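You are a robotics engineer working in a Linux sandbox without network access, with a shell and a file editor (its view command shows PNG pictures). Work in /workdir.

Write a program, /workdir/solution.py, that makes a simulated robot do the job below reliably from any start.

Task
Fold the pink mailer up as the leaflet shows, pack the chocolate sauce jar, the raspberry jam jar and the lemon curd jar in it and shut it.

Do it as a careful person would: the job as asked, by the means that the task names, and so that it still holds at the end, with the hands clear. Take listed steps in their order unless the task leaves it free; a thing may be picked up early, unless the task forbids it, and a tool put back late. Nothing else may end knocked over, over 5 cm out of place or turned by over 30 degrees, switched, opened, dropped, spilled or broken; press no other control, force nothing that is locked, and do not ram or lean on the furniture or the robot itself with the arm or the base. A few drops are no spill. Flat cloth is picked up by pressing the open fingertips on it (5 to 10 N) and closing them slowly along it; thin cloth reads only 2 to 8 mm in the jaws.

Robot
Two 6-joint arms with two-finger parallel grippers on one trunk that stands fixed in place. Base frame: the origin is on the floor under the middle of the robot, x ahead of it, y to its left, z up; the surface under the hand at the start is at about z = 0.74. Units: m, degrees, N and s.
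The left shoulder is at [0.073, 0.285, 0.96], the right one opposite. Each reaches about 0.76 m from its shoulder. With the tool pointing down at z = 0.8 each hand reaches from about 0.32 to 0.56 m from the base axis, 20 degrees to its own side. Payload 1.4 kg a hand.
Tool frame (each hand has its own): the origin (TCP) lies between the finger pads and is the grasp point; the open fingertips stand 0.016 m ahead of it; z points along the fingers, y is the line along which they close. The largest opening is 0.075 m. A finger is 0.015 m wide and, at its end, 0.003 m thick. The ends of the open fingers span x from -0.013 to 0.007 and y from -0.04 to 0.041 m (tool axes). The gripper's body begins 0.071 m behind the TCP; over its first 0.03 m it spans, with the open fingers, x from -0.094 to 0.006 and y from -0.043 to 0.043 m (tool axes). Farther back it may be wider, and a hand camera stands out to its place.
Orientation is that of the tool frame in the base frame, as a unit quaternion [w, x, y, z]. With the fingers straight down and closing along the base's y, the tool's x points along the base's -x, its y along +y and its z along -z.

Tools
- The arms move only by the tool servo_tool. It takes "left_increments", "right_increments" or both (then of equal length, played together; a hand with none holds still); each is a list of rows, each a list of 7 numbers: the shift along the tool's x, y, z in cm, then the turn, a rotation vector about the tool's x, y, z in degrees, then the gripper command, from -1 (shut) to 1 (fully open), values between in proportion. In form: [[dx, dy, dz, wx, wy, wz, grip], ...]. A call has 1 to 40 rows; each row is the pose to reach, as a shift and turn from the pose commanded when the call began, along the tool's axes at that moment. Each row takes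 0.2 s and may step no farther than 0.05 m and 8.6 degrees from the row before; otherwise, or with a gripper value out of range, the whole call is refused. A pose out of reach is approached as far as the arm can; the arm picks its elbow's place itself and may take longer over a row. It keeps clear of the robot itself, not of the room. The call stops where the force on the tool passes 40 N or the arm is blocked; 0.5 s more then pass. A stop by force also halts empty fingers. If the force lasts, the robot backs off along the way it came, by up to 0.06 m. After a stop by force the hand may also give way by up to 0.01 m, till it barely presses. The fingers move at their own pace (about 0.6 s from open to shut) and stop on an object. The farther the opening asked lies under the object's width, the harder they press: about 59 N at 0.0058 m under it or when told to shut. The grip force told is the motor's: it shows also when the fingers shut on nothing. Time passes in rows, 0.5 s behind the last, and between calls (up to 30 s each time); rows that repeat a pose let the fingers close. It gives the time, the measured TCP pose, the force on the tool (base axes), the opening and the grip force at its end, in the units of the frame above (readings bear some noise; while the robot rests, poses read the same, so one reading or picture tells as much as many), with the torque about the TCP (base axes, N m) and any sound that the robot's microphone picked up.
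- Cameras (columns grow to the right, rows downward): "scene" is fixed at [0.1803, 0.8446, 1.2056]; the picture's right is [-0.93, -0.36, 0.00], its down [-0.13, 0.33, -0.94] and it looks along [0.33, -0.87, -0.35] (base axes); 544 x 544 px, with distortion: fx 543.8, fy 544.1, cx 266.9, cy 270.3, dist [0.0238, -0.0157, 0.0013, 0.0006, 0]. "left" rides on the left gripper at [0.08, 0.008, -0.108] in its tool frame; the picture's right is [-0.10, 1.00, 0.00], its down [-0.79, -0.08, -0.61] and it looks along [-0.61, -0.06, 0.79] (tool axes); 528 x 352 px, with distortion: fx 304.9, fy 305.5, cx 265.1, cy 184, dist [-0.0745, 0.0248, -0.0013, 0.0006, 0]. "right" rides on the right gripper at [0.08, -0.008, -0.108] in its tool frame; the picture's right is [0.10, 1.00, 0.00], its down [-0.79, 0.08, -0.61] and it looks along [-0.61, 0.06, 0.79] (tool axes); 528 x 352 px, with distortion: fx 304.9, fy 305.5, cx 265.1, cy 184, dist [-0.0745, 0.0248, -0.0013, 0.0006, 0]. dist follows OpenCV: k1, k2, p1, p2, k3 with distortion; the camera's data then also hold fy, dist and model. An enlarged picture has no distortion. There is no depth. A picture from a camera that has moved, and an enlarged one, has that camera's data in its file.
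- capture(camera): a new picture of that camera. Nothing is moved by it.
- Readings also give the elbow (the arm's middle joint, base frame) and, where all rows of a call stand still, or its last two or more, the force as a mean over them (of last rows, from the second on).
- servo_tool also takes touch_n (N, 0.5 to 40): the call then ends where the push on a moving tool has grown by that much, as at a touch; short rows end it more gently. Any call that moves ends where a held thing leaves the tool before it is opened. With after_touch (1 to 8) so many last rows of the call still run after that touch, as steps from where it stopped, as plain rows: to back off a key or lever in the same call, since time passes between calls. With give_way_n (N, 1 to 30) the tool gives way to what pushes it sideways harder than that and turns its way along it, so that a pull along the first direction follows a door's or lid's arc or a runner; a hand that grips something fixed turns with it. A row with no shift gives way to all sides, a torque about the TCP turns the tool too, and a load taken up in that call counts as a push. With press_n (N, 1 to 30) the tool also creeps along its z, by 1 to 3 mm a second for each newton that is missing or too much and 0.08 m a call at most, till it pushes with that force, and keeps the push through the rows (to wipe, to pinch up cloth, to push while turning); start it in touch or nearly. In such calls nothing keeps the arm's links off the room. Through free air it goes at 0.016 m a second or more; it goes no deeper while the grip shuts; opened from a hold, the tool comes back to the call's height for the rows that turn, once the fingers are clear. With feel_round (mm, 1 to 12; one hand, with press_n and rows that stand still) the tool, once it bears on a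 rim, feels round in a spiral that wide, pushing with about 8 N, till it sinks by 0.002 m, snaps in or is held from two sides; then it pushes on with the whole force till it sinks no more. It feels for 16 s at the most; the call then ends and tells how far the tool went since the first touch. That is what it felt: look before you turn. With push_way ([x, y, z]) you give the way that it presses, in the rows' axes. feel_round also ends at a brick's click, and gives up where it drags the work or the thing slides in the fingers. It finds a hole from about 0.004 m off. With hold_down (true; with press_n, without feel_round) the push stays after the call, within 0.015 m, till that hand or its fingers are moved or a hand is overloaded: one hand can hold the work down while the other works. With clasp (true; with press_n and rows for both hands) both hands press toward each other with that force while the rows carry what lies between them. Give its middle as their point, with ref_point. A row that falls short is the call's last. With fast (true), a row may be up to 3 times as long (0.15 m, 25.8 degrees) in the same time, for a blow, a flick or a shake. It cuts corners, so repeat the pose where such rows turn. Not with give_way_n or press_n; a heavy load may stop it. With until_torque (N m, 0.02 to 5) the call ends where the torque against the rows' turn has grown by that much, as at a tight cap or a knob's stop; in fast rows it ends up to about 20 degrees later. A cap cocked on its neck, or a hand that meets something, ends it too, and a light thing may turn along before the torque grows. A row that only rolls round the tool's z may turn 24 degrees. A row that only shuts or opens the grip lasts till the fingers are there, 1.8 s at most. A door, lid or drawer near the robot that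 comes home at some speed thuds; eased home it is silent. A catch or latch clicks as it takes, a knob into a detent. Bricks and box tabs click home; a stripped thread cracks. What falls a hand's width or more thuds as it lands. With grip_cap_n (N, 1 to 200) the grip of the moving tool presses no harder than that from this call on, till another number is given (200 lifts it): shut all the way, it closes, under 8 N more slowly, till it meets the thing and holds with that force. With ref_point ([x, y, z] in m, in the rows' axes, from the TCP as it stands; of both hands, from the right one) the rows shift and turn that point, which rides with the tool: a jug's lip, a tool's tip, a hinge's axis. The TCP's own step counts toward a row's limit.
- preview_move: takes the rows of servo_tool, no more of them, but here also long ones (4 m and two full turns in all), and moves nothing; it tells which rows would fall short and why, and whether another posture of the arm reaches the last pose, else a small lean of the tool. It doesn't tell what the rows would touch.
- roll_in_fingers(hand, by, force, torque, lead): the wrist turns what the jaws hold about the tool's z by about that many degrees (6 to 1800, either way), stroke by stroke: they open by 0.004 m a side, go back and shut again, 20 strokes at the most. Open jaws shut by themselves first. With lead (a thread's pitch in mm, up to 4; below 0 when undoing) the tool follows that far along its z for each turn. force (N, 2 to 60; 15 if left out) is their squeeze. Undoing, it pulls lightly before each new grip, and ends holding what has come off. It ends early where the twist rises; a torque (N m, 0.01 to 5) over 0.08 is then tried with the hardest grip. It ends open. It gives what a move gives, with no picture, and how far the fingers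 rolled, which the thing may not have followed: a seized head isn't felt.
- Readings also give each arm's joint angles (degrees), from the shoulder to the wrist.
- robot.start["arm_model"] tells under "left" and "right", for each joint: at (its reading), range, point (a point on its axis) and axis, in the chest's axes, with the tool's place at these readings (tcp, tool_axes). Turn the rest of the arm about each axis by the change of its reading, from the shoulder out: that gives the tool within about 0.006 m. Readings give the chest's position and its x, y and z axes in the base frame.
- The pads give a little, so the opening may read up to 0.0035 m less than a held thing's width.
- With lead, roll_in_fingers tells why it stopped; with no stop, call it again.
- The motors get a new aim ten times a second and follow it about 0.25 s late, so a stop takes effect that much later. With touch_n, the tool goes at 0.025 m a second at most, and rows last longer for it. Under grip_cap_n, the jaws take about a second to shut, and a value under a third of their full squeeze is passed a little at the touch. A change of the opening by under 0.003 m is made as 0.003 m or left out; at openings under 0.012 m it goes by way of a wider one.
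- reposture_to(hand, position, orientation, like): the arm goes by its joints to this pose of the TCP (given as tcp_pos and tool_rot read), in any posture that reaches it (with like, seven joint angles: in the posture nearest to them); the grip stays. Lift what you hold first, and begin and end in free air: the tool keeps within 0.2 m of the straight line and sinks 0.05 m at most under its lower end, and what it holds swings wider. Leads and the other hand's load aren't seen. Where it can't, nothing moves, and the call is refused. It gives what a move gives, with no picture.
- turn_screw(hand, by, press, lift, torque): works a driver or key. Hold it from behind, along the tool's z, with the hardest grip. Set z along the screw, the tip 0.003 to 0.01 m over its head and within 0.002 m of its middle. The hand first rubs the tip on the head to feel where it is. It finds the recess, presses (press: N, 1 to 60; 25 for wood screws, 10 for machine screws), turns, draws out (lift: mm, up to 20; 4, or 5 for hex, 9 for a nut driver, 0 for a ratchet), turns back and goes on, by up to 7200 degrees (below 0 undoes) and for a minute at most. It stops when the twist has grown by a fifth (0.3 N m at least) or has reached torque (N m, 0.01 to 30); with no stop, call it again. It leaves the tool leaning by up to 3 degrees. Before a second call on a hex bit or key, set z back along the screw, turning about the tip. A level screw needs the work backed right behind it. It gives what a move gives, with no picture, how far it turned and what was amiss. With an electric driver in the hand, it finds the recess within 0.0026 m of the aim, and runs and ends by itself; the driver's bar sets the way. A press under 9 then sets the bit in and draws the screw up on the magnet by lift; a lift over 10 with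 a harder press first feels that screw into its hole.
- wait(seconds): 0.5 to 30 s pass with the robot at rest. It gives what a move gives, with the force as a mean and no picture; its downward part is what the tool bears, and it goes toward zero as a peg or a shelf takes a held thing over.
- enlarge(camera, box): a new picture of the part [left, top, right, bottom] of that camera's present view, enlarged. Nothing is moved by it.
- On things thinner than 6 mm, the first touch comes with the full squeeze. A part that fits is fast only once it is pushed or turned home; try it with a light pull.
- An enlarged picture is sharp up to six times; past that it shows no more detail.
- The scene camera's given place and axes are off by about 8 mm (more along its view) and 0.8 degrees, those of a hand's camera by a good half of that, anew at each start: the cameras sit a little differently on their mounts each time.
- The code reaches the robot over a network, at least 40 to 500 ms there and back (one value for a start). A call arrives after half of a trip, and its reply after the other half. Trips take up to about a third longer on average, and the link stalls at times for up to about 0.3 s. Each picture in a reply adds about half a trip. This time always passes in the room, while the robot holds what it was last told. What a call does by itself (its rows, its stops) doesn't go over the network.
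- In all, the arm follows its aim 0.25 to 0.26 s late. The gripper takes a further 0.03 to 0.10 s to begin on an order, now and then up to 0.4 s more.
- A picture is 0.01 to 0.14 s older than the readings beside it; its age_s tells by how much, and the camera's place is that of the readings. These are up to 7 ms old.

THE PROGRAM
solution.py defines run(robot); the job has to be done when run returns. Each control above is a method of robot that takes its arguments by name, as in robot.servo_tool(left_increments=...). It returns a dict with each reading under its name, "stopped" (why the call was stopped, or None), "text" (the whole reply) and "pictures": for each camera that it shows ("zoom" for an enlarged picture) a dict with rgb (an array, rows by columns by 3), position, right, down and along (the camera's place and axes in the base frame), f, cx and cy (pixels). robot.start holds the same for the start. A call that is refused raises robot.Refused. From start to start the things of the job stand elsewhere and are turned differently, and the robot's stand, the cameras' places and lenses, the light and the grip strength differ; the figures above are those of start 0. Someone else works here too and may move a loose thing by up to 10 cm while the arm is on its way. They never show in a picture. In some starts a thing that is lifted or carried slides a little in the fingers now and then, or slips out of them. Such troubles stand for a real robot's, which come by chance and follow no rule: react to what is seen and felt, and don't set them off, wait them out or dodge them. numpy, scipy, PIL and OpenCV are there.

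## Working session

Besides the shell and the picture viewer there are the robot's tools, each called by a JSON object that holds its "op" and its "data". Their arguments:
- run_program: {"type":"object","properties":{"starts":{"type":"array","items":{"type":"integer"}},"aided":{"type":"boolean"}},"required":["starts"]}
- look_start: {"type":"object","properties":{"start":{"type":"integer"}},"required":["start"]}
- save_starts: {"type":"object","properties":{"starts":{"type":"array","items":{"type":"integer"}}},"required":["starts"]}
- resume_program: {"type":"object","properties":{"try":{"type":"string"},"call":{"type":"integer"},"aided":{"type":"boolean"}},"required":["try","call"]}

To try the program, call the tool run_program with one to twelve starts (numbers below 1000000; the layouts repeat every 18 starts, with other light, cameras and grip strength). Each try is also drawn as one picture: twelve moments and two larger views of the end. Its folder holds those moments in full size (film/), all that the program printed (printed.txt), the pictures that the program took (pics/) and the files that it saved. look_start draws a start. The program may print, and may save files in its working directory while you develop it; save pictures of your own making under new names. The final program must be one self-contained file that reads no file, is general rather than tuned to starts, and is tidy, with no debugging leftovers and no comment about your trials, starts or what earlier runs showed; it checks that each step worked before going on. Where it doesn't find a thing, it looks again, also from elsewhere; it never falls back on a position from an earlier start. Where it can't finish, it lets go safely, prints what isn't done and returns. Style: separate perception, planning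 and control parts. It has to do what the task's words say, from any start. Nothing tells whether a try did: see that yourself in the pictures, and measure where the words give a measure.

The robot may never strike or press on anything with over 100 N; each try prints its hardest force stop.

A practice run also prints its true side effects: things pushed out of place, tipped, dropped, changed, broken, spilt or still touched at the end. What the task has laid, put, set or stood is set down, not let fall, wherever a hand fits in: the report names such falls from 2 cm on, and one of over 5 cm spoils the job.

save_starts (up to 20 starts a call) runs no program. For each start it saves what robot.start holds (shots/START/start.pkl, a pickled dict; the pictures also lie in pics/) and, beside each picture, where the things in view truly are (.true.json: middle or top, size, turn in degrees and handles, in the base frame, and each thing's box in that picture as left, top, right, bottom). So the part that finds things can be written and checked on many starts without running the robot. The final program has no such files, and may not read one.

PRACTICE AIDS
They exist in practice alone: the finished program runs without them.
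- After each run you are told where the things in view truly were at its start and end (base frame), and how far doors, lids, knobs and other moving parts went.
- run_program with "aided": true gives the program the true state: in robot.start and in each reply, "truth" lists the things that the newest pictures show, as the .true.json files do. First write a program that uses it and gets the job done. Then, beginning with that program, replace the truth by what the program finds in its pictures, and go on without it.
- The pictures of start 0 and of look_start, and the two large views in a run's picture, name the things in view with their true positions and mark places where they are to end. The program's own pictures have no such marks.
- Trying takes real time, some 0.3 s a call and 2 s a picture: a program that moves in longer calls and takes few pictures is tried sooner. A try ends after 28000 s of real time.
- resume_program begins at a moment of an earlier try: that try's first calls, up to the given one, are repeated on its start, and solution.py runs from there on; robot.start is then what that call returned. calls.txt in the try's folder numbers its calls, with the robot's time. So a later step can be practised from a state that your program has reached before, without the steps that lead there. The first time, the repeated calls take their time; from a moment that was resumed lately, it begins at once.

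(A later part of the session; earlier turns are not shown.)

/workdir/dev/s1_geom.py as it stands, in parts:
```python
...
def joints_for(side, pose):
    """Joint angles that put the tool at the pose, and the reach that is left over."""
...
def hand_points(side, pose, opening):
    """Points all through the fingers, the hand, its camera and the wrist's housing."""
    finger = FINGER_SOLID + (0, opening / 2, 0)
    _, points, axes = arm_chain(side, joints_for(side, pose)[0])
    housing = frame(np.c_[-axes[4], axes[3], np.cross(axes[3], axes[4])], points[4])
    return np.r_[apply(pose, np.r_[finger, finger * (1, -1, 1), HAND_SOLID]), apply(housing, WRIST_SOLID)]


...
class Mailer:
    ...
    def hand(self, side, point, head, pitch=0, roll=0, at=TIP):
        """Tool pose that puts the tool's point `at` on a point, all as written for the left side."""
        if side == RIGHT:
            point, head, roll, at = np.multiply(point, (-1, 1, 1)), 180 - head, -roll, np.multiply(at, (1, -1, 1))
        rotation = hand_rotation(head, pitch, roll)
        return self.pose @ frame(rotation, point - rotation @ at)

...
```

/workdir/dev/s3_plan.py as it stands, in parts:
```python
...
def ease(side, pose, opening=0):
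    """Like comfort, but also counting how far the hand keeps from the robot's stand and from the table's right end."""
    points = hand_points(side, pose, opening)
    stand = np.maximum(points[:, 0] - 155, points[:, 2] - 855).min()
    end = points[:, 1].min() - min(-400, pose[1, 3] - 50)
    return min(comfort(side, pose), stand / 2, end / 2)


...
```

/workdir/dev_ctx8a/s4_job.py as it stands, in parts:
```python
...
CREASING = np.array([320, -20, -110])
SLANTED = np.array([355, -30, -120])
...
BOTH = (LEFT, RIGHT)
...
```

```bash
cd /workdir; for s in 1 14; do echo "=== $s"; cut -c1-180 runs/057_start$s/log.txt; done
```

```text
=== 1
calibration [1.5 0.8 2.  2.3 2.1 1.6 1.5 1.7 2.1 2.1 1.5 1.4] {-1: array([-1.8, -0.9,  1.1,  1.6, -1.5, -2.5]), 1: array([-0.4, -0.4,  0.2, -0.4,  1.9, -1.1])} [321.3  76.8 -60.8]
frame offset [-5.7  6.8  1.2]
== CK 51 calibrated t=73.8 (321 77 -61) 
   jars rasp [431.5 399.2] choc [ 516.9 -184.1] lemo [ 611.7 -173.1] | true [431.5 399.2] t0 [ 516.9 -184.1] t0 [ 611.7 -173.1] t0
-- making room 0
#57 took chocolate sauce jar r [-324   43   22] miss [1 0 2] w42.5/29 F [0 1 1] (321 77 -61) 
#61 set chocolate sauce jar r [-418 -107   22] miss [-4  8  2] w42.5/29 F [ 1 -1  4] (321 77 -61) 
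== CK 71 making room t=100.1 (321 77 -61) 
   jars rasp [431.5 399.2] lemo [ 611.7 -173.1] choc [ 437.2 -339.8] | true [431.5 399.2] t0 [ 437.2 -339.8] t0 [ 611.7 -173.1] t0
-- making room 1
#77 took lemon curd jar r [-361  132   23] miss [1 0 1] w42.5/27 F [-1  0  2] (321 77 -61) 
#81 set lemon curd jar r [-327 -244   24] miss [-3  1  0] w42.5/27 F [1 0 4] (321 77 -61) 
== CK 91 making room t=129.7 (321 77 -61) 
   jars rasp [431.5 399.2] choc [ 437.2 -339.8] lemo [ 271.8 -324.4] | true [431.5 399.2] t0 [ 437.2 -339.8] t0 [ 271.8 -324.4] t0
-- lifting the front wall 0
-- moving the mailer 0
== CK 112 moving the mailer t=166.1 (359 -17 -114) 
-- moving the mailer 1
== CK 135 moving the mailer t=195.9 (356 -28 -118) 
#141 closed r [ 31 -53   6] miss [-2  2 -2] w67.5/9 F [ 0 -4 22] (355 -28 -118) 
#142 rolled r [ 29 -58   7] miss [0 1 7] w44.0/0 F [ 1 -1  3] (357 -28 -118) front:11
#145 STOP stopped in row 3 (right hand): the force on the tool passed its limit at 40 N (the readings are from after the stop); the commanded pose is now the measured one
TROUBLE stopped in row 3 (right hand): the force on the tool passed its limit at 40 N (the readings are from after the stop); the commanded pose is now the measured one
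== CK 157 lifting the front wall t=253.9 (356 -28 -119) front:9
-- lifting the front wall 1
#165 closed r [ 33 -52   6] miss [-5  1 -2] w68.6/7 F [ 1 -4 19] (355 -27 -118) front:9
#166 rolled r [ 33 -56   7] miss [-5  3  1] w57.9/10 F [-1 -2 10] (357 -28 -119) front:60
#169 STOP stopped in row 8 (right hand): the held thing left the tool; the commanded pose is now the measured one
#171 closed r [ 32 -61   6] miss [-4 -8 -3] w32.1/5 F [-1 -2 11] (351 -28 -120) front:54
#172 rolled r [ 29 -50  11] miss [ 0 -9  5] w4.4/19 F [-1 -2 12] (359 -32 -118 tilt3) back:3 front:128
#173 pinched r [ 29 -54   7] miss [-1 -2  1] w2.0/59 F [-1  0  7] (358 -33 -119) front:90
== CK 185 lifting the front wall t=326.6 (353 -32 -119) front:62
-- folding the front wall 0
#189 pinched front wall r [ 29 -72  30] miss [0 0 1] w2.2/60 F [ 1  1 -1] (353 -32 -119) front:62
#191 overbent r [ 30 -34  24] miss [-1  1  1] w2.2/58 F [ 2 -1  7] (356 -32 -118) front:134
#192 overbent r [ 29 -29  21] miss [ 0  0 -1] w2.2/60 F [ 1 -5 10] (358 -32 -117) lfe:-9 front:142 rfe:-9
#193 overbent r [ 29 -25  25] miss [  0  -1 -10] w2.4/59 F [ 1 -4 11] (358 -33 -117 tilt5) lfe:-20 back:5 front:147 rfe:-20
== CK 205 folding the front wall t=356.0 (357 -32 -119) lfe:-7 front:81 rfe:-7
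-- lifting the back wall 0
#209 pinched front wall r [-53 -62  33] miss [1 0 2] w2.2/59 F [-1  1  1] (357 -32 -119) lfe:-7 front:81 rfe:-7
#217 hold l [-62 103   8] miss [-2  0 -3] w0.0/44 F [ 0  0 16] (320 -21 -110) lfe:-7 front:87 rfe:-7
#218 sweep r [-53 -50  58] miss [2 1 0] w2.2/59 F [-1 -1 -3] (320 -22 -110 tilt13) lfe:-7 back:13 front:85 rfe:-7
#220 sweep r [-53 -20  94] miss [2 0 0] w2.2/59 F [-1  0 -1] (329 -25 -110 tilt35) lfe:-7 back:33 front:86 lid:2 rfe:-7
#222 sweep r [-54   0 108] miss [3 0 0] w2.2/58 F [-2 -2 -2] (337 -28 -110 tilt46) lfe:-7 back:44 front:86 lid:2 rfe:-7
#223 sprung r [-53 -41  72] miss [1 1 0] w2.2/59 F [0 1 0] (320 -22 -110 tilt20) lfe:-7 back:20 front:86 rfe:-7
#234 hold l [-65 -15   9] miss [-2  0 -3] w49.5/1 F [ 0  0 19] (316 -23 -110) lfe:-7 back:15 front:76 rfe:-7
#241 sweep r [-66 233  79] miss [1 4 3] w0.0/43 F [-1  2 -2] (320 -23 -108) lfe:-7 back:34 front:76 lid:5 rfe:-7
#243 sweep r [-64 131 179] miss [ 2 -1  0] w0.0/43 F [-1  4 -1] (321 -23 -108 tilt2) low:2 lfe:-7 back:68 front:76 lid:9 rfe:-7 tuck:2
#245 sprung r [-76 249  18] miss [8 2 1] w0.0/42 F [ 0 -1  0] (321 -23 -108) lfe:-7 back:28 front:76 rfe:-7
#253  > right hand OOR: row 9 (row 9: the arm would meet the robot's body; short by 0.004 m and 3.0 degrees)
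FAILED le "/workdir/dev/s4_ctl.py", line 198, in travel
    self.move(routes, step=45, swing=8)
    ~~~~~~~~~^^^^^^^^^^^^^^^^^^^^^^^^^^
  File "/workdir/dev/s4_ctl.py", line 81, in move
    rows = rows[self.play(rows[:40], options):]
                ~~~~~~~~~^^^^^^^^^^^^^^^^^^^^
  File "/workdir/dev/s4_ctl.py", line 115, in play
    raise Trouble(stopped or 'a pose was out of reach')
s4_ctl.Trouble: a pose was out of reach

=== 14
calibration [1.8 2.3 1.7 2.7 1.9 2.6 2.6] {-1: array([ 0.8, -0.2,  0.6,  2.6,  0.6, -0.4]), 1: array([-0.5, -0.6,  1.2,  2.7, -1.5,  2. ])} [ 370.6   31.  -103.9]
frame offset [-16.4  -2.    0.1]
== CK 51 calibrated t=78.1 (371 31 -104) 
   jars rasp [490.2 204.2] choc [ 567.3 -332.6] lemo [ 476.2 -294.8] | true [490.2 204.2] t0 [ 567.3 -332.6] t0 [ 476.2 -294.8] t0
-- making room 0
#58 took raspberry jam jar l [-197   75   23] miss [ 0 -1  1] w42.6/27 F [0 0 1] (371 31 -104) 
#65 set raspberry jam jar l [-357  -11   23] miss [-1  5  1] w42.6/27 F [0 0 2] (370 31 -103) 
== CK 75 making room t=109.5 (370 31 -103) 
   jars choc [ 567.3 -332.6] lemo [ 476.2 -294.8] rasp [445.9 381.1] | true [445.9 381.1] t0 [ 567.3 -332.6] t0 [ 476.2 -294.8] t0
-- making room 1
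#80 took lemon curd jar r [-291  181   24] miss [0 0 0] w42.6/26 F [0 0 0] (370 31 -103) 
#87 set lemon curd jar r [-344  152   25] miss [ 0  4 -1] w42.6/26 F [ 0 -1  4] (370 31 -103) 
== CK 97 making room t=139.1 (370 31 -103) 
   jars choc [ 567.3 -332.6] rasp [445.9 381.1] lemo [ 439.3 -335.9] | true [445.9 381.1] t0 [ 567.3 -332.6] t0 [ 439.3 -335.9] t0
-- lifting the front wall 0
-- moving the mailer 0
== CK 119 moving the mailer t=173.9 (354 -18 -116) 
-- moving the mailer 1
== CK 140 moving the mailer t=205.2 (354 -27 -119) 
#146 closed r [ 30 -56   4] miss [-1  6  0] w68.6/11 F [ 0 -4 20] (354 -27 -118) 
#147 rolled r [ 29 -57   6] miss [0 0 9] w43.3/0 F [-1  0  8] (355 -28 -119) front:9
#150 closed r [ 29 -63   4] miss [0 8 0] w60.9/13 F [ 2 -4 20] (354 -28 -118) front:9
#151 rolled r [ 28 -59   6] miss [0 8 0] w57.6/11 F [-1 -2 10] (354 -28 -118) front:64
#155 closed r [ 29 -65   5] miss [ 0 -2 -2] w35.0/5 F [ 1 -3 12] (350 -26 -119) front:52
#156 rolled r [ 26 -52   9] miss [ 3 -8  7] w4.1/19 F [ 1  0 13] (357 -31 -117 tilt3) front:129 back:3
#157 pinched r [ 26 -59   7] miss [2 2 1] w2.0/58 F [-2 -1  8] (355 -31 -118) front:90
== CK 169 lifting the front wall t=287.8 (358 -30 -119) front:61
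-- folding the front wall 0
#172 pinched front wall r [ 28 -74  31] miss [1 1 0] w2.2/58 F [0 0 0] (359 -30 -119) front:61
#174 overbent r [ 29 -33  24] miss [0 0 1] w2.2/58 F [1 0 7] (362 -32 -118) front:133
#175 overbent r [ 29 -28  20] miss [0 0 0] w2.4/58 F [ 1 -3  7] (363 -33 -118) lfe:-8 front:142 rfe:-8
#176 overbent r [56 -8 23] miss [-27 -18  -8] w3.1/58 F [-9 -9 19] (375 -26 -121) lfe:-20 front:147 rfe:-20
== CK 188 folding the front wall t=318.2 (366 -30 -119) lfe:-8 front:81 rfe:-8
-- lifting the back wall 0
#193 pinched front wall r [-50 -62  34] miss [-1  0  0] w2.2/58 F [-2 -1  2] (368 -31 -119) lfe:-8 front:81 rfe:-8
#199 hold l [-62 104   5] miss [-1 -1  0] w0.0/42 F [ 1  0 14] (326 -24 -110) lfe:-8 front:87 rfe:-8
#200 sweep r [-51 -48  57] miss [-1 -2  1] w2.2/58 F [ 1  0 -3] (326 -24 -110 tilt12) lfe:-8 front:85 back:11 rfe:-8
#202 sweep r [-51 -16  93] miss [ 0 -3  1] w2.2/59 F [ 1 -1 -3] (326 -24 -110 tilt33) lfe:-8 front:86 back:31 rfe:-8 lid:2
#204 sweep r [-51   3 104] miss [ 0 -3  3] w2.2/58 F [ 2 -1 -3] (341 -29 -110 tilt44) lfe:-8 front:88 low:-2 back:41 rfe:-8 lid:2
#205 sprung r [-49 -39  71] miss [-2 -2  1] w2.2/58 F [1 2 0] (326 -24 -110 tilt19) lfe:-8 front:86 back:19 rfe:-8
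#217 hold l [-63 -17   6] miss [-3  1 -1] w50.1/0 F [ 0  1 19] (321 -23 -110) lfe:-8 front:77 back:14 rfe:-8
#223 sweep r [-66 230  76] miss [1 7 6] w0.0/42 F [-1  2 -1] (325 -22 -108) lfe:-8 front:77 back:32 rfe:-8 lid:5
#225 sweep r [-65 131 178] miss [ 3 -1  1] w0.0/43 F [-2  4  0] (326 -22 -108 tilt2) lfe:-8 front:77 low:2 back:68 rfe:-8 lid:9
#227 sprung r [-68 250  21] miss [ 0  1 -1] w0.0/43 F [ 0 -1  1] (326 -22 -107) lfe:-8 front:77 back:28 rfe:-8
== CK 238 lifting the back wall t=409.1 (312 -23 -101 tilt27) lfe:-8 front:74 back:27 rfe:-8
-- folding the back wall 0
#242 hold l [-216    0    4] miss [0 0 1] w69.9/0 F [ 1  1 17] (312 -23 -101) lfe:-8 front:74 back:27 rfe:-8
#246 sweep r [-67 239  73] miss [2 0 4] w0.0/44 F [ 0  5 -2] (312 -22 -101 tilt2) lfe:-8 front:74 low:2 back:32 rfe:-8
#248 sweep r [-62 139 174] miss [ 0 -1  2] w0.0/44 F [1 4 0] (312 -22 -101 tilt5) lfe:-8 front:74 low:4 lbe:-2 back:63 rfe:-8 lid:6
#250 sweep r [-61  15 188] miss [-1 -1 -1] w0.0/45 F [-1 -2  0] (311 -22 -101) lfe:-8 front:74 back:99 rfe:-8 lid:7
#252 sweep r [-62   4 128] miss [ 0  3 -2] w0.0/45 F [0 1 2] (311 -22 -101) lfe:-8 front:74 back:110 rfe:-8 lid:6
#254 sweep r [-63  25  56] miss [ 1 15 -9] w0.0/45 F [ 0 -2  6] (311 -22 -101) lfe:-8 front:74 back:120 rfe:-8
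#256 sweep r [-61  38  33] miss [ -1 -16   3] w0.0/44 F [1 4 2] (311 -22 -101) lfe:-8 front:74 back:121 rfe:-8
#258 sweep r [-60  29  28] miss [ -2 -16  -3] w0.0/44 F [-1  4  5] (310 -22 -102) lfe:-8 front:74 back:136 rfe:-8
#260 sprung r [-60 159 164] miss [-2  2 -1] w0.0/44 F [ 0 -2  0] (301 -21 -104) lfe:-8 front:74 back:72 rfe:-8
== CK 271 folding the back wall t=470.4 (301 -21 -104) lfe:-8 front:74 back:72 rfe:-8
-- folding the right ears 0
-- moving the mailer 0
== CK 294 moving the mailer t=505.4 (341 27 -92) lfe:-8 front:74 back:72 rfe:-8
#298 hold l [-215    1    4] miss [ 0 -1  1] w69.4/0 F [ 0  1 19] (341 27 -92) lfe:-8 front:74 back:72 rfe:-8
#302 sweep r [-140   63   10] miss [-1  4  5] w0.0/41 F [-1  2 -2] (341 27 -92) lfe:-8 front:74 back:65 rfe:-8 rbe:9
#304 sweep r [-136   44   26] miss [ 1 -3 -1] w0.0/41 F [ 0  1 -1] (339 27 -93 tilt2) lfe:-8 front:74 low:2 back:65 rfe:-8 rbe:27
#306 sweep r [-116   23   31] miss [1 2 1] w0.0/40 F [-1  2 -1] (339 27 -93) lfe:-8 front:74 back:65 rfe:-8 rbe:78
#308 sweep r [-84  26  37] miss [-3 -1 -5] w0.0/41 F [-2  0  2] (339 27 -93) lfe:-8 front:74 back:65 rfe:-8 rbe:124
#310 sweep r [-67  43  23] miss [ 2 -2  1] w0.0/41 F [-1  0  1] (339 27 -93) lfe:-8 front:74 back:61 rfe:-8 rbe:164
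#312 sweep r [-61  54  19] miss [ 1 -3  0] w0.0/41 F [-2 -2  1] (340 27 -93) lfe:-8 front:74 back:44 rfe:-8 rbe:172
#313 sprung r [-112   24   32] miss [-1  0  0] w0.0/42 F [ 0 -2  1] (340 27 -93) lfe:-8 front:74 back:44 rfe:-8 rbe:93
#318 sweep r [-139  -67   15] miss [-1 -1  0] w0.0/42 F [ 1 -1 -2] (340 27 -93) lfe:-8 front:80 back:44 rfe:6 rbe:93
#320 sweep r [-140  -54   21] miss [0 4 1] w0.0/40 F [ 0 -2  0] (343 27 -92) lfe:-8 front:85 back:44 rfe:18 rbe:93
#322 sweep r [-125  -25   31] miss [ 1 -4 -1] w0.0/41 F [-1 -2  0] (343 27 -92) lfe:-8 front:88 back:44 rfe:68 rbe:93
#324 sweep r [-97 -23  33] miss [-1  0  0] w0.0/41 F [-1  1  0] (343 27 -92) lfe:-8 front:78 back:44 rfe:106 rbe:93
#326 sweep r [-74 -34  29] miss [ 1  3 -1] w0.0/41 F [-1  2  0] (343 27 -92) lfe:-8 front:75 back:44 rfe:139 rbe:93
#328 sweep r [-62 -52  17] miss [2 0 1] w0.0/41 F [-1 -1  1] (343 27 -92) lfe:-8 front:75 back:53 rfe:169 rbe:93
#330 sprung r [-114  -25   31] miss [1 1 1] w0.0/41 F [ 1  1 -1] (343 27 -92) lfe:-8 front:74 back:53 rfe:92 rbe:93
== CK 342 folding the right ears t=577.7 (343 27 -92) lfe:-8 front:74 back:53 rfe:91 rbe:93
-- folding the left ears 0
#346 hold r [-215    1    5] miss [-1 -1  0] w69.7/0 F [ 1  2 16] (343 27 -92) lfe:-8 front:74 back:53 rfe:91 rbe:93
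#352 sweep l [-137   69    2] miss [-5 -2 13] w0.0/44 F [-1  4 -1] (343 27 -92) lfe:-8 front:74 lbe:7 back:53 rfe:91 rbe:93
#354 sweep l [-134   39   22] miss [-1  1  3] w0.0/44 F [ 0  3 -1] (339 27 -91 tilt3) lfe:-8 front:74 lbe:30 back:53 rfe:91 row:2 rbe:93
#356 sweep l [-116   24   32] miss [1 1 0] w0.0/44 F [-2  1 -2] (339 27 -91 tilt2) lfe:-8 front:74 lbe:73 back:53 rfe:91 row:2 rbe:93
#358 sweep l [-86  27  36] miss [-1 -2 -4] w0.0/45 F [-1  0  1] (339 27 -91) lfe:-8 front:74 lbe:121 back:65 rfe:91 rbe:93
#360 sweep l [-67  41  23] miss [2 0 1] w0.0/44 F [-2 -2  1] (339 27 -91) lfe:-8 front:74 lbe:160 back:60 rfe:91 rbe:93
#362 sweep l [-62  54  19] miss [ 2 -2  1] w0.0/45 F [-2 -1  2] (340 27 -91) lfe:-8 front:74 lbe:172 back:44 rfe:91 rbe:93
#363 sprung l [-112   25   35] miss [-1 -1 -3] w0.0/45 F [ 0 -1  1] (340 27 -91) lfe:-8 front:74 lbe:93 back:53 rfe:91 rbe:93
#368 sweep l [-139  -67   15] miss [-1 -2 -1] w0.0/45 F [ 0 -1  0] (340 27 -91) lfe:6 front:80 lbe:93 back:53 rfe:91 rbe:93
#370 sweep l [-140  -54   20] miss [-1  5  1] w0.0/44 F [ 0 -3 -1] (342 27 -92) lfe:19 front:85 lbe:93 back:53 rfe:91 rbe:93
#372 sweep l [-125  -22   32] miss [ 1 -7 -2] w0.0/44 F [ 0 -3  0] (343 27 -92) lfe:66 front:87 lbe:93 back:53 rfe:91 rbe:93
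#374 sweep l [-96 -23  33] miss [-1  0  0] w0.0/44 F [-1 -1  1] (343 27 -92) lfe:104 front:79 lbe:93 back:53 rfe:91 rbe:93
#376 sweep l [-74 -33  28] miss [1 2 0] w0.0/45 F [ 0 -1  1] (343 27 -92) lfe:136 front:75 lbe:93 back:53 rfe:91 rbe:93
#378 sweep l [-62 -53  17] miss [2 1 0] w0.0/44 F [0 0 0] (343 27 -92) lfe:169 front:75 lbe:93 back:53 rfe:91 rbe:93
#380 sprung l [-114  -24   32] miss [1 0 0] w0.0/45 F [ 1  2 -1] (343 27 -92) lfe:91 front:75 lbe:93 back:53 rfe:91 rbe:93
== CK 392 folding the left ears t=654.2 (343 27 -92) lfe:91 front:75 lbe:93 back:53 rfe:91 rbe:93
-- raising the left outer wall 0
#395 pinched front wall r [-62 -66  34] miss [0 0 0] w2.1/58 F [0 0 0] (347 26 -91) lfe:91 front:74 lbe:93 back:54 rfe:91 rbe:93
#403 sweep l [-203    4   57] miss [-3 -1 -4] w0.0/33 F [-3  1  1] (342 18 -92) lfe:90 front:90 low:20 lwt:12 liw:11 lbe:93 back:56 rfe:91 rbe:93
#405 sweep l [-167   -1   93] miss [-1  4  2] w0.0/33 F [-2  3 -3] (342 18 -92) lfe:90 front:90 low:47 lwt:9 liw:8 lbe:93 back:56 rfe:91 rbe:93
#407 sweep l [-123    0  113] miss [-1  3  0] w4.0/0 F [-1  2  1] (342 18 -92) lfe:90 front:90 low:74 lwt:7 liw:7 lbe:93 back:56 rfe:91 rbe:93
#409 sweep l [-94   3 108] miss [ 2 -1  0] w19.9/0 F [-3  0  2] (342 18 -92) lfe:90 front:90 low:90 lwt:11 liw:9 lbe:93 back:56 rfe:91 rbe:93
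#411 sprung l [-188    3   78] miss [0 0 0] w0.0/45 F [ 0 -1  0] (342 18 -92) lfe:90 front:90 low:45 lbe:93 back:56 rfe:91 rbe:93
== CK 423 raising the left outer wall t=702.1 (342 18 -92) lfe:90 front:82 low:45 lbe:93 back:56 rfe:91 rbe:93
-- raising the right outer wall 0
-- moving the mailer 0
#427 pinched front wall r [-50 -60  34] miss [-1 -1  0] w2.3/58 F [1 1 0] (347 18 -92) lfe:90 front:81 low:45 lbe:93 back:56 rfe:91 rbe:93
== CK 439 moving the mailer t=725.8 (356 42 -90) lfe:90 front:82 low:44 lbe:93 back:57 rfe:91 rbe:93
#442 pinched front wall l [-62 -60  36] miss [ 1 -1 -1] w2.3/58 F [0 1 0] (361 43 -90) lfe:90 front:81 low:44 lbe:93 back:57 rfe:91 rbe:93
#452 sweep r [-184   -1   78] miss [-6  4 -2] w0.0/44 F [-1  1 -2] (352 55 -88) front:90 low:44 back:58 row:32 rwt:11 riw:10
#454 sweep r [-145   -2  106] miss [0 5 2] w0.0/44 F [ 0  0 -3] (352 55 -88) front:90 low:44 back:58 row:58 rwt:8 riw:7
#456 sweep r [-107    4  114] miss [-1 -1 -2] w11.9/0 F [-2  0  0] (352 55 -88) front:90 low:44 back:58 row:82 rwt:6 riw:6
#458 sweep r [-91   5 110] miss [-2 -3 -3] w19.9/0 F [-1  0  2] (352 55 -88) front:90 low:44 back:58 row:90 rwt:9 riw:8
#459 sprung r [-187    0   78] miss [0 3 1] w0.0/45 F [ 0 -1  0] (352 55 -88) front:90 low:44 back:58 row:45
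== CK 471 raising the right outer wall t=774.5 (352 55 -88) front:82 low:44 back:58 row:45
-- locking the right inner wall 0
#475 pinched front wall l [-62 -62  35] miss [1 1 0] w2.2/58 F [0 0 0] (355 56 -88) front:82 low:44 back:59 row:45
#480 sweep r [-63  78 188] miss [1 0 2] w0.0/44 F [0 2 1] (355 56 -88) front:90 low:44 back:87 row:45
#481  > the left forearm leant on something, up to 5 N
#482  > the left forearm leant on something, up to 6 N
#482 sweep r [-65  40 189] miss [  3 -22  -2] w0.0/44 F [-3  7  1] (350 53 -91) front:90 low:44 back:92 row:45 lid:4 tuck:-2
#483  > the left forearm leant on something, up to 5 N
#483 sprung r [-61 150 169] miss [-1  3 -2] w0.0/44 F [ 0 -2  0] (352 54 -89) front:90 low:44 back:72 row:45
#487 sweep r [-187    1   76] miss [-3  1 -1] w0.0/44 F [ 0  1 -1] (353 55 -89) front:90 low:44 back:72 row:44
#489 sweep r [-147    2  106] miss [1 1 1] w0.0/44 F [-1  1  0] (353 55 -89) front:90 low:44 back:72 row:69
#491 sweep r [-109    3  112] miss [1 0 0] w11.9/0 F [-1  1  1] (353 55 -88) front:90 low:44 back:72 row:90 rwt:4 riw:3
#493 sweep r [-94   3 108] miss [ 1 -1  0] w19.8/0 F [-3 -1  1] (353 55 -88) front:90 low:44 back:72 row:90 rwt:16 riw:13
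#495 roll 142 r [-61   3 104] miss [-5 -1 -5] w44.7/0 F [ 0 -1  1] (353 55 -88) front:90 low:44 back:72 row:90 rwt:40 riw:14
#497 roll 166 r [-52   2  83] miss [-3  0 -2] w61.8/0 F [1 1 2] (353 55 -88) front:90 low:44 back:72 row:90 rwt:62 rbe:98 riw:15
#499 roll 190 r [-52   2  61] miss [-1  0  0] w70.9/0 F [ 0 -1  4] (353 55 -88) front:90 low:44 back:72 row:90 rwt:56 rbe:97 riw:50
#501 roll 214 r [-55   6  45] miss [-1 -3 -3] w56.6/1 F [ 0 -1  2] (353 55 -88) front:90 low:44 back:72 row:88 rwt:48 riw:78
#503 roll 238 r [-63  10  34] miss [ -2  -8 -14] w42.6/4 F [-2 -4 11] (353 56 -88) front:90 low:44 back:72 row:90 rwt:40 riw:98
#505 squeeze 15 r [-67  12  34] miss [-9 -9 -1] w38.3/11 F [1 0 6] (354 56 -88) front:90 low:44 back:72 row:89 rwt:34 riw:108
#506 squeeze 15 r [-68  12  34] miss [-14 -10  -2] w37.0/12 F [2 0 6] (354 56 -88) front:90 low:44 back:73 row:89 rwt:34 riw:109
#507 squeeze 25 r [-70  12  34] miss [-13  -9  -2] w34.0/21 F [-1  0  5] (354 56 -88) front:90 low:44 back:73 row:89 rwt:34 riw:111
#508 squeeze 40 r [-74  12  34] miss [-11  -9  -1] w29.7/30 F [-1  1  4] (354 56 -88) front:90 low:44 back:73 row:90 rwt:35 riw:114
#512  > left hand OOR: row 1 (row 1: the arm can't take that pose from this posture; short by 0.0 m and 4.0 degrees)
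TROUBLE a pose was out of reach
== CK 525 locking the right inner wall t=854.7 (355 55 -88) front:82 low:44 back:74 row:51 rwt:32 riw:65
-- locking the right inner wall 1
#528 pinched front wall l [-62 -62  34] miss [0 1 1] w2.2/58 F [-1 -1  1] (357 55 -88) front:82 low:44 back:70 row:51 rwt:32 riw:65
#534  > the left forearm leant on something, up to 4 N
#534 sweep r [-62  43 190] miss [  0 -20  -1] w0.0/44 F [-2  5  0] (354 54 -89 tilt2) front:92 low:44 back:92 row:51 rwt:32 riw:65 lid:3 tuck:-2
#535  > the left forearm leant on something, up to 5 N
#536 sprung r [-61 149 169] miss [-1  4 -2] w0.0/45 F [0 1 0] (352 54 -89) front:90 low:44 back:72 row:51 rwt:32 riw:65
#541 sweep r [-155    3  101] miss [-1  0  1] w0.0/45 F [ 0  1 -2] (353 55 -89) front:90 low:44 back:71 row:51 rwt:32 riw:65
#543 sweep r [-110    2  111] miss [0 1 1] w10.0/0 F [-1 -1 -1] (353 55 -89) front:90 low:44 back:71 row:51 rwt:32 riw:65
#545 sweep r [-93   3 107] miss [0 0 0] w20.0/0 F [0 0 0] (353 55 -89) front:90 low:44 back:71 row:51 rwt:32 riw:65
#547 roll 142 r [-66  -2  97] miss [1 4 2] w45.0/0 F [ 0 -1  1] (353 55 -89) front:90 low:44 back:71 row:51 rwt:32 riw:65
#549 roll 166 r [-59   1  79] miss [4 1 3] w62.0/0 F [-2 -3  0] (353 55 -89) front:90 low:44 back:71 row:47 rwt:35 riw:73
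#551 roll 190 r [-59   1  60] miss [6 1 2] w71.1/0 F [-1  0  1] (353 55 -89) front:90 low:44 back:71 row:37 rwt:39 riw:81
#553 roll 214 r [-80   8  51] miss [ 25  -5 -10] w57.5/3 F [-4 -2 10] (353 56 -88) front:90 low:44 back:71 row:30 rwt:44 rbe:74 riw:78
#555 roll 238 r [-30   2  18] miss [-35   1   1] w42.7/0 F [1 2 1] (353 64 -86) front:91 low:44 back:74 rfe:119 row:22 rwt:45 rbe:110 riw:98
#557 squeeze 15 r [-61  -1   9] miss [-25   3   3] w19.7/0 F [0 1 1] (353 64 -86) front:91 low:44 back:72 rfe:115 row:22 rwt:32 riw:65
#558 squeeze 15 r [-73  -1   8] miss [-23   3   3] w8.6/0 F [-1 -1  2] (353 64 -86) front:91 low:44 back:72 rfe:103 row:22 rwt:31 riw:64
#559 squeeze 25 r [-87   1   8] miss [-12   2   3] w2.4/24 F [-2  0  1] (353 64 -86) front:91 low:44 back:70 row:22 rwt:29 rbe:84 riw:60
#560 squeeze 40 r [-87   1   8] miss [-12   2   3] w2.3/34 F [-2  0  2] (353 64 -86) front:91 low:44 back:70 row:22 rwt:29 rbe:84 riw:60
#569  > right hand OOR: row 9 (row 9: the arm would meet the other arm; short by 0.006 m and 1.0 degrees)
TROUBLE a pose was out of reach
#571  > left hand OOR: row 2 (row 2: the arm would meet the other arm; short by 0.01 m and 2.0 degrees)
release a pose was out of reach
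== CK 583 locking the right inner wall t=941.7 (348 64 -88) front:82 low:44 back:70 row:22 rwt:29 rbe:78 riw:60
-- locking the right inner wall 2
#586 pinched front wall l [-62 -62  36] miss [ 1  0 -1] w2.3/58 F [0 1 1] (351 65 -88) front:81 low:44 back:68 row:22 rwt:29 rbe:78 riw:60
#594 sweep r [-62  32 188] miss [  0 -11   0] w0.0/45 F [0 2 0] (336 62 -91) front:92 low:43 back:90 row:22 rwt:29 rbe:78 riw:60 lid:6 tuck:-4
#596 sprung r [-61 150 168] miss [-1  3 -1] w0.0/45 F [-1 -2 -1] (338 64 -89) front:91 low:43 back:72 row:22 rwt:29 rbe:78 riw:60
#602 sweep r [-190    3   74] miss [-3  0 -2] w0.0/45 F [ 0  0 -2] (339 65 -89) front:91 low:43 back:72 row:22 rwt:29 rbe:78 riw:60
#604 sweep r [-148    3  106] miss [0 0 1] w0.0/44 F [ 0  1 -1] (339 65 -89) front:91 low:43 back:72 row:22 rwt:29 rbe:78 riw:60
#606 sweep r [-108    3  113] miss [ 0  0 -1] w11.0/0 F [-1  0  0] (339 65 -89) front:91 low:43 back:72 row:22 rwt:29 rbe:78 riw:60
#608 sweep r [-93   2 107] miss [0 1 0] w20.0/0 F [-1  0  0] (339 65 -89) front:91 low:43 back:72 row:22 rwt:29 rbe:78 riw:60
#610 roll 142 r [-67  -2  97] miss [1 5 3] w45.0/0 F [-1 -1  1] (339 65 -89) front:91 low:43 back:72 row:22 rwt:29 rbe:78 riw:60
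#612 roll 166 r [-58   1  78] miss [3 1 3] w62.0/0 F [0 0 0] (339 65 -89) front:91 low:43 back:72 row:22 rwt:29 rbe:78 riw:60
#614 roll 190 r [-58   1  59] miss [5 1 3] w71.0/0 F [ 0 -1 -1] (339 65 -89) front:91 low:43 back:72 row:22 rwt:29 rbe:78 riw:60
#616 roll 214 r [-49  10  51] miss [-7 -7 -9] w56.0/0 F [ 0 -1  0] (339 65 -89) front:91 low:43 back:71 row:22 rwt:29 rbe:85 riw:60
#618 roll 238 r [-60   6  23] miss [-5 -4 -3] w42.0/0 F [-1 -2  1] (339 65 -88) front:91 low:43 back:71 row:22 rwt:29 riw:60
#620 squeeze 15 r [-84   0  12] miss [-1  3  4] w20.4/0 F [ 1  1 -1] (340 65 -88) front:91 low:43 back:71 row:22 rwt:29 riw:60
#621 squeeze 15 r [-94   0  13] miss [-1  2  3] w9.5/0 F [-1 -1 -1] (340 65 -88) front:91 low:43 back:71 row:22 rwt:29 riw:60
#622 squeeze 25 r [-98   0  13] miss [-1  2  4] w2.5/25 F [1 1 0] (340 66 -88) front:91 low:43 back:72 row:22 rwt:29 riw:60
#623 squeeze 40 r [-98   1  13] miss [-1  2  4] w2.3/34 F [0 1 0] (340 66 -88) front:91 low:43 back:72 row:22 rwt:29 riw:60
#632  > right hand OOR: row 7 (row 7: the arm would meet the other arm; short by 0.005 m and 1.0 degrees)
TROUBLE a pose was out of reach
#634  > left hand OOR: row 2 (row 2: the arm would meet the other arm; short by 0.009 m and 2.0 degrees)
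release a pose was out of reach
== CK 646 locking the right inner wall t=1034.1 (339 66 -89) front:82 low:43 back:71 row:22 rwt:28 riw:58
FAILED , 'inner wall'), lambda: sum(self.angle(n, side) for n in SIDE_CREASES) > 262,
    ~~~~~~~~~~~^^^^^^^^^^^^^^^^^^^^^^^^^^^^^^^^^^^^^^^^^^^^^^^^^^^^^^^^^^^^^^^^^^^^^^^^^^^^^^^^^^^^^^^^^^^^^^^^^^^^^^^^^
                lambda: self.roll_wall(side))
                ^^^^^^^^^^^^^^^^^^^^^^^^^^^^^
  File "/workdir/dev/s5_job.py", line 440, in ensure
    raise Unfinished(what)
s5_job.Unfinished: locking the right inner wall
```

```bash
cd /workdir; cat dev/dry.py; cat dev/coll.py | head -80; cat dev/l.sh
```

```text
"""Development only: run the job on an ideal robot, and tell how near each step comes to the limits."""
import sys; sys.path.insert(0,'/workdir/dev')
from harness import *
import coll, json, glob
class Fake:
    class Refused(Exception): pass
    def __init__(s,start):
        s.start=pickle.load(open(f'/workdir/shots/{start}/start.pkl','rb')); s.rows=[]; s.job=None
        s.things={t['name']:t for f in glob.glob(f'/workdir/shots/{start}/pics/*.true.json') for t in json.load(open(f))['things']}
        s.pose={side:Arm(side,s.start).reading for side in BOTH}; s.jaw={side:75 for side in BOTH}
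    def reply(s):
        r=dict(stopped=None,text='',time=0)
        for side in BOTH:
            n=part(side).strip(); x,y,z,w=Rotation.from_matrix(s.pose[side][:3,:3]).as_quat()
            jar=any(norm(s.pose[side][:2,3]-p)<12 for p in s.job.jars.values()) and s.pose[side][2,3]<TABLE+35 or s.job.rig.arms[side].laden
            r.update({n+'_tool_rot':[w,x,y,z],n+'_tcp_pos':s.pose[side][:3,3]/1000,n+'_gripper_width':max(s.jaw[side],42 if jar else 2)/1000,n+'_contact_force':[0,0,0],n+'_grasp_force':0})
        return r
    def servo_tool(s,**k):
        base=dict(s.pose); n=len(k.get('left_increments') or k['right_increments']); assert n<=40
        for i in range(n):
            for side in BOTH:
                rows=k.get(part(side).strip()+'_increments')
                if rows:
                    p=nudge(base[side],np.array(rows[i][:6])*(10,10,10,1,1,1)); d=difference(s.pose[side],p); assert norm(d[:3])<50 and norm(d[3:])<8.6,d
                    s.pose[side]=p; s.jaw[side]=(rows[i][6]+1)*37.5
            s.rows.append((dict(s.pose),dict(s.jaw)))
        s.calls=getattr(s,'calls',0)+1
        return s.reply()
def summary(f,tag):
    rows=f.rows[::2]+f.rows[-1:]; out=[]
    for side in BOTH:
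        P=[hand_points(side,p[side],j[side]) for p,j in rows]; cf=min(comfort(side,p[side]) for p,j in rows); A=np.concatenate(P)
        gd=np.maximum(A[:,0]-155,A[:,2]-855).min()
        lf=np.maximum(550+.65*(A[:,2]-740)-A[:,0],45-A[:,1]).min()
        jar=min([np.hypot(np.maximum(norm(A[:,:2]-j)-22,0),np.maximum(A[:,2]-779,0)).min() for j in f.job.jars.values()],default=99)
        out.append('jar%3d cf%3d gd%4d leaf%4d y%5d'%(jar,cf,gd,lf,(A[:,1]*-side).max()*-side))
    g=min(coll.gap(p[LEFT],p[RIGHT])[0] for p,j in rows)
    print('%-34s'%tag,' | '.join(out),'gap',g,'rows',len(f.rows)); f.rows=[]
def dry(start):
    f=Fake(start); job=f.job=Job(f)
    s4_ctl.Arm.learn=lambda *a:None; Rig.settle=lambda *a,**k:None; Rig.look=lambda *a:None
    m=f.things['pink mailer']; job.mailer=Mailer((m['centre'][0]*1000,m['centre'][1]*1000,m['yaw']))
    job.jars={n:np.array(f.things[n]['centre'][:2])*1000 for n in JARS}
    s5_job.checkpoint=lambda job,tag:summary(f,tag)
    Job.survey=lambda s:[s.look_from(s.station,spot) for spot in LOOKOUTS]
    Job.find_jars=lambda s:[s.look_from(MIDDLE,spot) for spot in JAR_LOOKOUTS]
    return f,job
if __name__=='__main__':
  for st in sys.argv[1:]:
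    f,job=dry(int(st)); job.rest(*BOTH); f.rows=[]
    if len(sys.argv)>2: s5_job.checkpoint=lambda *a:None
    before=dict(job.jars)
    job.ensure('making room', lambda: not job.in_the_way(), job.park_jar, job.find_jars, 6)
    tag=st+' '+' '.join('%d,%d'%tuple(job.jars[n])+'*'*int(norm(job.jars[n]-before[n])>1) for n in JARS)
    if len(sys.argv)>2:
        job.bring(SLANTED,(9,12,4)); summary(f,tag)
        job.mailer=HOME.but({part(s,n):90 for s in BOTH for n in SIDE_CREASES+('front ear','back ear')}|dict(front=90,back=90,lid=-21)); job.station=HOME; job.survey(); f.rows=[]; job.pack(); summary(f,'   pack')
    else: print(tag); job.fold_tray(); job.pack(); job.close(); print(f.calls)
"""Development only: clearance of the hand from the card."""
from s1_geom import *
from scipy.spatial import ConvexHull, Delaunay
from scipy.ndimage import distance_transform_edt
np.set_printoptions(precision=1, suppress=True, linewidth=170)
DT=np.array([distance_transform_edt(PANEL_MAP!=k)/2 for k in range(len(NAMES))])
def surf(pts,step):
    pts=np.array(pts,float); h=ConvexHull(pts); out=[]
    for a,b,c in pts[h.simplices]:
        n=int(max(norm(a-b),norm(b-c),norm(a-c))/step)+1
        out+=[a+(b-a)*i/n+(c-a)*j/n for i in range(n+1) for j in range(n+1-i)]
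    out=np.array(out); return out[np.unique(np.round(out/step*1.3),axis=0,return_index=True)[1]]
def box(x,y,z): return [(a,b,c) for a in x for b in y for c in z]
F1=surf([(5,0,16),(5,2.4,16),(-4,0,16),(-4,2.4,16),(5,7,-11),(5,0,-11),(-15,0,4),(-15,3,4),(-29,0,-11),(-29,5,-11)],2)
F2=surf([(5,7,-11),(5,1,-11),(-29,1,-11),(-29,5,-11),(5,22.4,-48),(5,2.5,-48),(-45,1.5,-27),(-76,2.5,-48),(-76,18,-48)],4)
F3=surf([(5,22.4,-48),(5,2.5,-48),(-76,2.5,-48),(-76,18,-48),(5,22.4,-71),(5,2.5,-71),(-94,2.5,-57),(-94,20,-57),(-94,20,-71),(-94,2.5,-71)],4)
FING=np.r_[F1,F2,F3]
cyl=lambda x,r,zs:[(x+r*np.cos(a),r*np.sin(a),z) for a in np.arange(0,6.28,.52) for z in zs]
BODY=np.r_[surf(box((-94,6),(-43,43),(-71,-101)),5),surf(cyl(-44,32,(-101,-200)),6)]
CAM=np.r_[surf(box((72,102),(-22,22),(-100,-135)),5),surf(box((0,72),(-8,8),(-110,-125)),5)]
def cloud(opening):
    f=FING+(0,opening/2,0); pts=np.r_[f,f*(1,-1,1),BODY,CAM]
    lab=np.r_[np.where(np.r_[FING,FING][:,2]>8,0,1),np.full(len(BODY),2),np.full(len(CAM),3)]
    return pts,lab
LAB=['tip','finger','body','cam','wrist']
JARS=[]
SIDE=[LEFT]
HOUS=surf([(x,30*np.cos(a),30*np.sin(a)) for a in np.arange(0,6.28,.52) for x in (-45,76)],8)
def housing(pose):
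    _,p,ax=arm_chain(SIDE[0],joints_for(SIDE[0],pose)[0]); x=-ax[4]
    if x@(p[4]-p[0])<0: x=-x
    y=np.cross(ax[5],x); return apply(inverse(pose),p[4]+HOUS@np.array([x,y,np.cross(x,y)]))
def distances(m,pose,opening):
    pts,lab=cloud(opening); h=housing(pose); pts=np.r_[pts,h]; lab=np.r_[lab,np.full(len(h),4)]; P=apply(inverse(m.pose)@pose,pts); fr=panel_frames(m.angles); D=[]
    for k in range(len(NAMES)):
        L=apply(inverse(fr[k]),P); c=np.round((L[:,:2]+MAP_ORIGIN)*2).astype(int); cc=np.clip(c,0,np.array(PANEL_MAP.shape[::-1])-1)
        D.append(np.hypot(DT[k][cc[:,1],cc[:,0]]+norm(c-cc)/2,np.maximum(np.abs(L[:,2])-1.5,0)))
    D.append(P[:,2]); D.append(np.min([np.hypot(np.maximum(norm(P[:,:2]-j)-22,0),np.maximum(P[:,2]-42,0)) for j in JARS]+[np.full(len(P),999)],axis=0)); return np.array(D),lab,pts
def clear(m,pose,opening,skip=()):
    """smallest clearance per hand part; skip: panels that the fingers may touch"""
    D,lab,pts=distances(m,pose,opening); out={}
    for j,l in enumerate(LAB):
        d=D[:,lab==j].min(1)
        if j<2:
            for n in skip: d[(NAMES+['table','jar']).index(n)]=999
        out[l]=(round(float(d.min())),(NAMES+['table','jar'])[d.argmin()])
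    return out
def show(m,spec,opening=0,skip=(),side=LEFT,**k):
    g=m.hand(side,*spec,**k); c=clear(m,g,opening,skip); W=arm_chain(side,joints_for(side,g)[0])[1]
    print(np.round(spec[0]).astype(int),spec[1:],'cf%d'%comfort(side,g),' '.join(f'{l}:{d}({n})' for l,(d,n) in c.items()),'W',W[5].round().astype(int))
def showg(m,goal,tag='',skip=(),side=LEFT):
    g=goal.pose; c=clear(m,g,goal.jaw or 0,skip); W=arm_chain(side,joints_for(side,g)[0])[1]
    print(tag,m.local(side,apply(g,goal.at)).round().astype(int),'cf%d'%comfort(side,g),' '.join(f'{l}:{d}({n})' for l,(d,n) in c.items()),'W',W[5].round().astype(int))
def guard(pose,opening=0):
    P=apply(pose,cloud(opening)[0][::7]); return np.maximum(P[:,0]-155,P[:,2]-855).min()
def room(pose,opening=0):
    """margin from the leaflet"""
    P=apply(pose,cloud(opening)[0][::7]); return np.maximum(580+.3*(P[:,2]-740)-P[:,0],80-P[:,1]).min()
def rate(side,poses):
    return round(min(comfort(side,p) for p in poses)),round(min(guard(p) for p in poses)),round(min(room(p) for p in poses))
def table(f,side,xs,ys,yaws):
    for yaw in yaws:
        for y in ys: print('yaw',yaw,'y',y,' | '.join('%d: %3d %3d %3d'%(x,*rate(side,f(Mailer((x,y,yaw))))) for x in xs))
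def skeleton(side,pose):
    p=arm_chain(side,joints_for(side,pose)[0])[1]
    return {'upper':(p[1],p[2]),'fore':(p[2],p[3]),'link':(p[3],p[4]),'hand':(p[4],apply(pose,(-44,0,-75))),'cam':(apply(pose,(0,0,-117)),apply(pose,(95,0,-117))),'finger':(apply(pose,(-44,0,-75)),apply(pose,(0,0,10)))}
RAD={'upper':40,'fore':35,'link':45,'hand':45,'cam':20,'finger':20}
def gap(pl,pr,n=2):
    A,B=skeleton(LEFT,pl),skeleton(RIGHT,pr); out=[]
    for a in A:
        for b in B:
            d=norm(np.linspace(*A[a],12)[:,None]-np.linspace(*B[b],12)[None]).min()
            out.append((round(d-RAD[a]-RAD[b]),a,b))
    return sorted(out)[:n]
#!/bin/bash
# l.sh [n pictures] [cols] [scale]
cd /workdir; d=$(ls -d runs/*/ | tail -1); cat $d/log.txt
[ -n "$1" ] && python3 dev/mont.py w/a.png ${2:-$1} ${3:-0.8} $(ls -v $d/pics/*.png | tail -$1)
exit 0
```

```bash
cd /workdir/dev; time python dry.py 14
```

```text
making room                        jar  0 cf 16 gd 130 leaf  38 y  450 | jar203 cf 16 gd 131 leaf 326 y -349 gap (375, 'link', 'hand') rows 72
making room                        jar244 cf 16 gd 153 leaf 334 y  349 | jar  0 cf 16 gd 118 leaf 276 y -400 gap (490, 'hand', 'hand') rows 72
14 500,390* 583,-331 440,-340*
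moving the mailer                  jar 43 cf 25 gd 106 leaf  79 y  389 | jar129 cf 20 gd  14 leaf 161 y -349 gap (212, 'finger', 'finger') rows 104
lifting the front wall: the front wall would not lift
lifting the front wall             jar176 cf 25 gd 106 leaf 162 y  296 | jar209 cf 20 gd  19 leaf 195 y -322 gap (99, 'hand', 'hand') rows 192
folding the front wall             jar176 cf 25 gd 106 leaf 162 y  296 | jar145 cf  6 gd  11 leaf  60 y -322 gap (88, 'finger', 'hand') rows 93
lifting the back wall              jar170 cf 25 gd  66 leaf  78 y  317 | jar 23 cf 17 gd  17 leaf 166 y -383 gap (63, 'hand', 'hand') rows 242
folding the back wall              jar 55 cf 14 gd  71 leaf 120 y  373 | jar 61 cf 17 gd  33 leaf 180 y -373 gap (189, 'hand', 'hand') rows 185
moving the mailer                  jar104 cf 30 gd  52 leaf 160 y  399 | jar 71 cf 18 gd   6 leaf 173 y -353 gap (213, 'finger', 'finger') rows 99
folding the right ears             jar107 cf 21 gd  53 leaf 162 y  452 | jar 88 cf 19 gd   9 leaf 133 y -311 gap (179, 'hand', 'hand') rows 196
folding the left ears              jar 45 cf  9 gd   6 leaf  36 y  399 | jar 52 cf 33 gd  56 leaf 191 y -368 gap (188, 'hand', 'hand') rows 201
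raising the left outer wall        jar 59 cf 30 gd  44 leaf 164 y  489 | jar178 cf 33 gd  49 leaf 259 y -303 gap (107, 'finger', 'hand') rows 133
raising the right outer wall       jar202 cf 30 gd  53 leaf 259 y  393 | jar 22 cf 31 gd  44 leaf 213 y -392 gap (104, 'hand', 'finger') rows 132
locking the right inner wall       jar202 cf 30 gd  54 leaf 259 y  393 | jar 64 cf  9 gd  12 leaf  81 y -382 gap (39, 'hand', 'hand') rows 235
locking the left inner wall        jar 82 cf 30 gd  11 leaf 191 y  477 | jar178 cf 33 gd  54 leaf 258 y -303 gap (42, 'hand', 'hand') rows 184
opening the lid                    jar203 cf 30 gd  59 leaf 145 y  393 | jar178 cf 33 gd  55 leaf 258 y -303 gap (83, 'hand', 'hand') rows 105
packing the raspberry jam jar      jar  0 cf 16 gd  63 leaf  45 y  450 | jar163 cf 16 gd  63 leaf 258 y -349 gap (213, 'finger', 'finger') rows 138
packing the chocolate sauce jar    jar135 cf 30 gd  63 leaf 259 y  393 | jar  0 cf 10 gd  58 leaf 175 y -380 gap (127, 'finger', 'hand') rows 135
packing the lemon curd jar         jar135 cf 30 gd  63 leaf 259 y  393 | jar  0 cf 24 gd  61 leaf 170 y -384 gap (171, 'hand', 'hand') rows 134
folding the left wing              jar 87 cf 21 gd  63 leaf  95 y  393 | jar124 cf 18 gd  63 leaf 182 y -303 gap (56, 'hand', 'hand') rows 123
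folding the right wing             jar127 cf 16 gd  63 leaf 197 y  393 | jar 87 cf 27 gd  63 leaf 139 y -303 gap (57, 'hand', 'hand') rows 123
folding the tuck                   jar 99 cf 15 gd  63 leaf 197 y  393 | jar135 cf 33 gd  63 leaf 259 y -303 gap (170, 'hand', 'hand') rows 88
shutting the lid                   jar 19 cf 19 gd  31 leaf 188 y  393 | jar  1 cf  8 gd  63 leaf  41 y -303 gap (56, 'hand', 'fore') rows 162
567
real	0m10.011s
user	0m9.410s
sys	0m0.442s
```

```bash
cd /workdir/dev; cat > /tmp/t1.py <<'E'
import sys; sys.path.insert(0,'/workdir/dev')
from harness import *
import coll
for n,st in dict(SL=SLANTED,CR=CREASING,HOME=HOME).items():
    for spot in LOOKOUTS:
        for side in BOTH:
            p=st.hand(side,*spot); A=hand_points(side,p,75); k=np.maximum(A[:,0]-155,A[:,2]-855).argmin()
            print(n,spot,side,'ease %.0f'%ease(side,p,75),A[k],'minx',A[A[:,0].argmin()],joints_for(side,p)[0])
E
python /tmp/t1.py; grep -n "^25[0-4]" /workdir/runs/057_start1/calls.txt | cut -c1-200
```

```text
SL ((-125, -65, 150), 85, 22, -33) -1 ease 47 [259.2 205.7 960.1] minx [258.6 227.7 987.4] [ 15.1  17.2 108.6  41.2  53.   -8.9]
SL ((-125, -65, 150), 85, 22, -33) 1 ease 19 [ 193.1 -152.4  892. ] minx [  68.  -108.8  963.4] [-46.5 -34.2 155.1  21.6  78.7 -74.3]
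SL ((-175, 15, 170), 15, 42, 10) -1 ease 26 [ 375.7  113.7 1015.4] minx [ 375.7  113.7 1015.4] [ 13.3  27.8  86.9  56.8  47.7 -92.3]
SL ((-175, 15, 170), 15, 42, 10) 1 ease 23 [ 154.5 -280.   923.9] minx [ 134.7 -293.4  949.5] [-26.4 -39.1 151.5  24.8  95.2  20.4]
CR ((-125, -65, 150), 85, 22, -33) -1 ease 41 [200.3 229.  936.2] minx [180.3 217.1 987.4] [ 16.6  -0.7 130.1  29.7  56.3   4.5]
CR ((-125, -65, 150), 85, 22, -33) 1 ease 16 [ 185.4 -166.   886.1] minx [  51.1 -147.5  963.4] [-42.4 -40.7 157.5  24.3  87.5 -63.1]
CR ((-175, 15, 170), 15, 42, 10) -1 ease 38 [ 315.4  125.1 1015.4] minx [ 314.5  134.6 1025.6] [ 12.5   8.7 113.   41.9  49.7 -80.3]
CR ((-175, 15, 170), 15, 42, 10) 1 ease 24 [ 216.7 -179.9  921.5] minx [ 143.5 -241.1 1062.1] [-21.1 -39.6 151.3  27.7 105.4  32. ]
HOME ((-125, -65, 150), 85, 22, -33) -1 ease 31 [152.4 238.  936.2] minx [137.7 220.  987.4] [  7.4 -16.8 144.3  25.6  60.8  16.2]
HOME ((-125, -65, 150), 85, 22, -33) 1 ease 33 [ 152.4 -148.   936.2] minx [ 137.7 -130.   987.4] [-29.6 -11.1 141.5  14.3 107.7 -36.8]
HOME ((-175, 15, 170), 15, 42, 10) -1 ease 45 [281.7 261.8 960. ] minx [ 263.   274.1 1078.4] [  0.3  -7.1 129.7  35.1  52.3 -70.9]
HOME ((-175, 15, 170), 15, 42, 10) 1 ease 45 [ 281.7 -171.8  960. ] minx [ 257.5 -202.6 1068.3] [-19.7  -5.9 130.2  22.  118.4  50.3]
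250:250 438.3 s servo_tool
251:251 438.3 s capture
252:252 438.4 s capture
253:253 440.9 s servo_tool
254:254 441.9 s reposture_to
```

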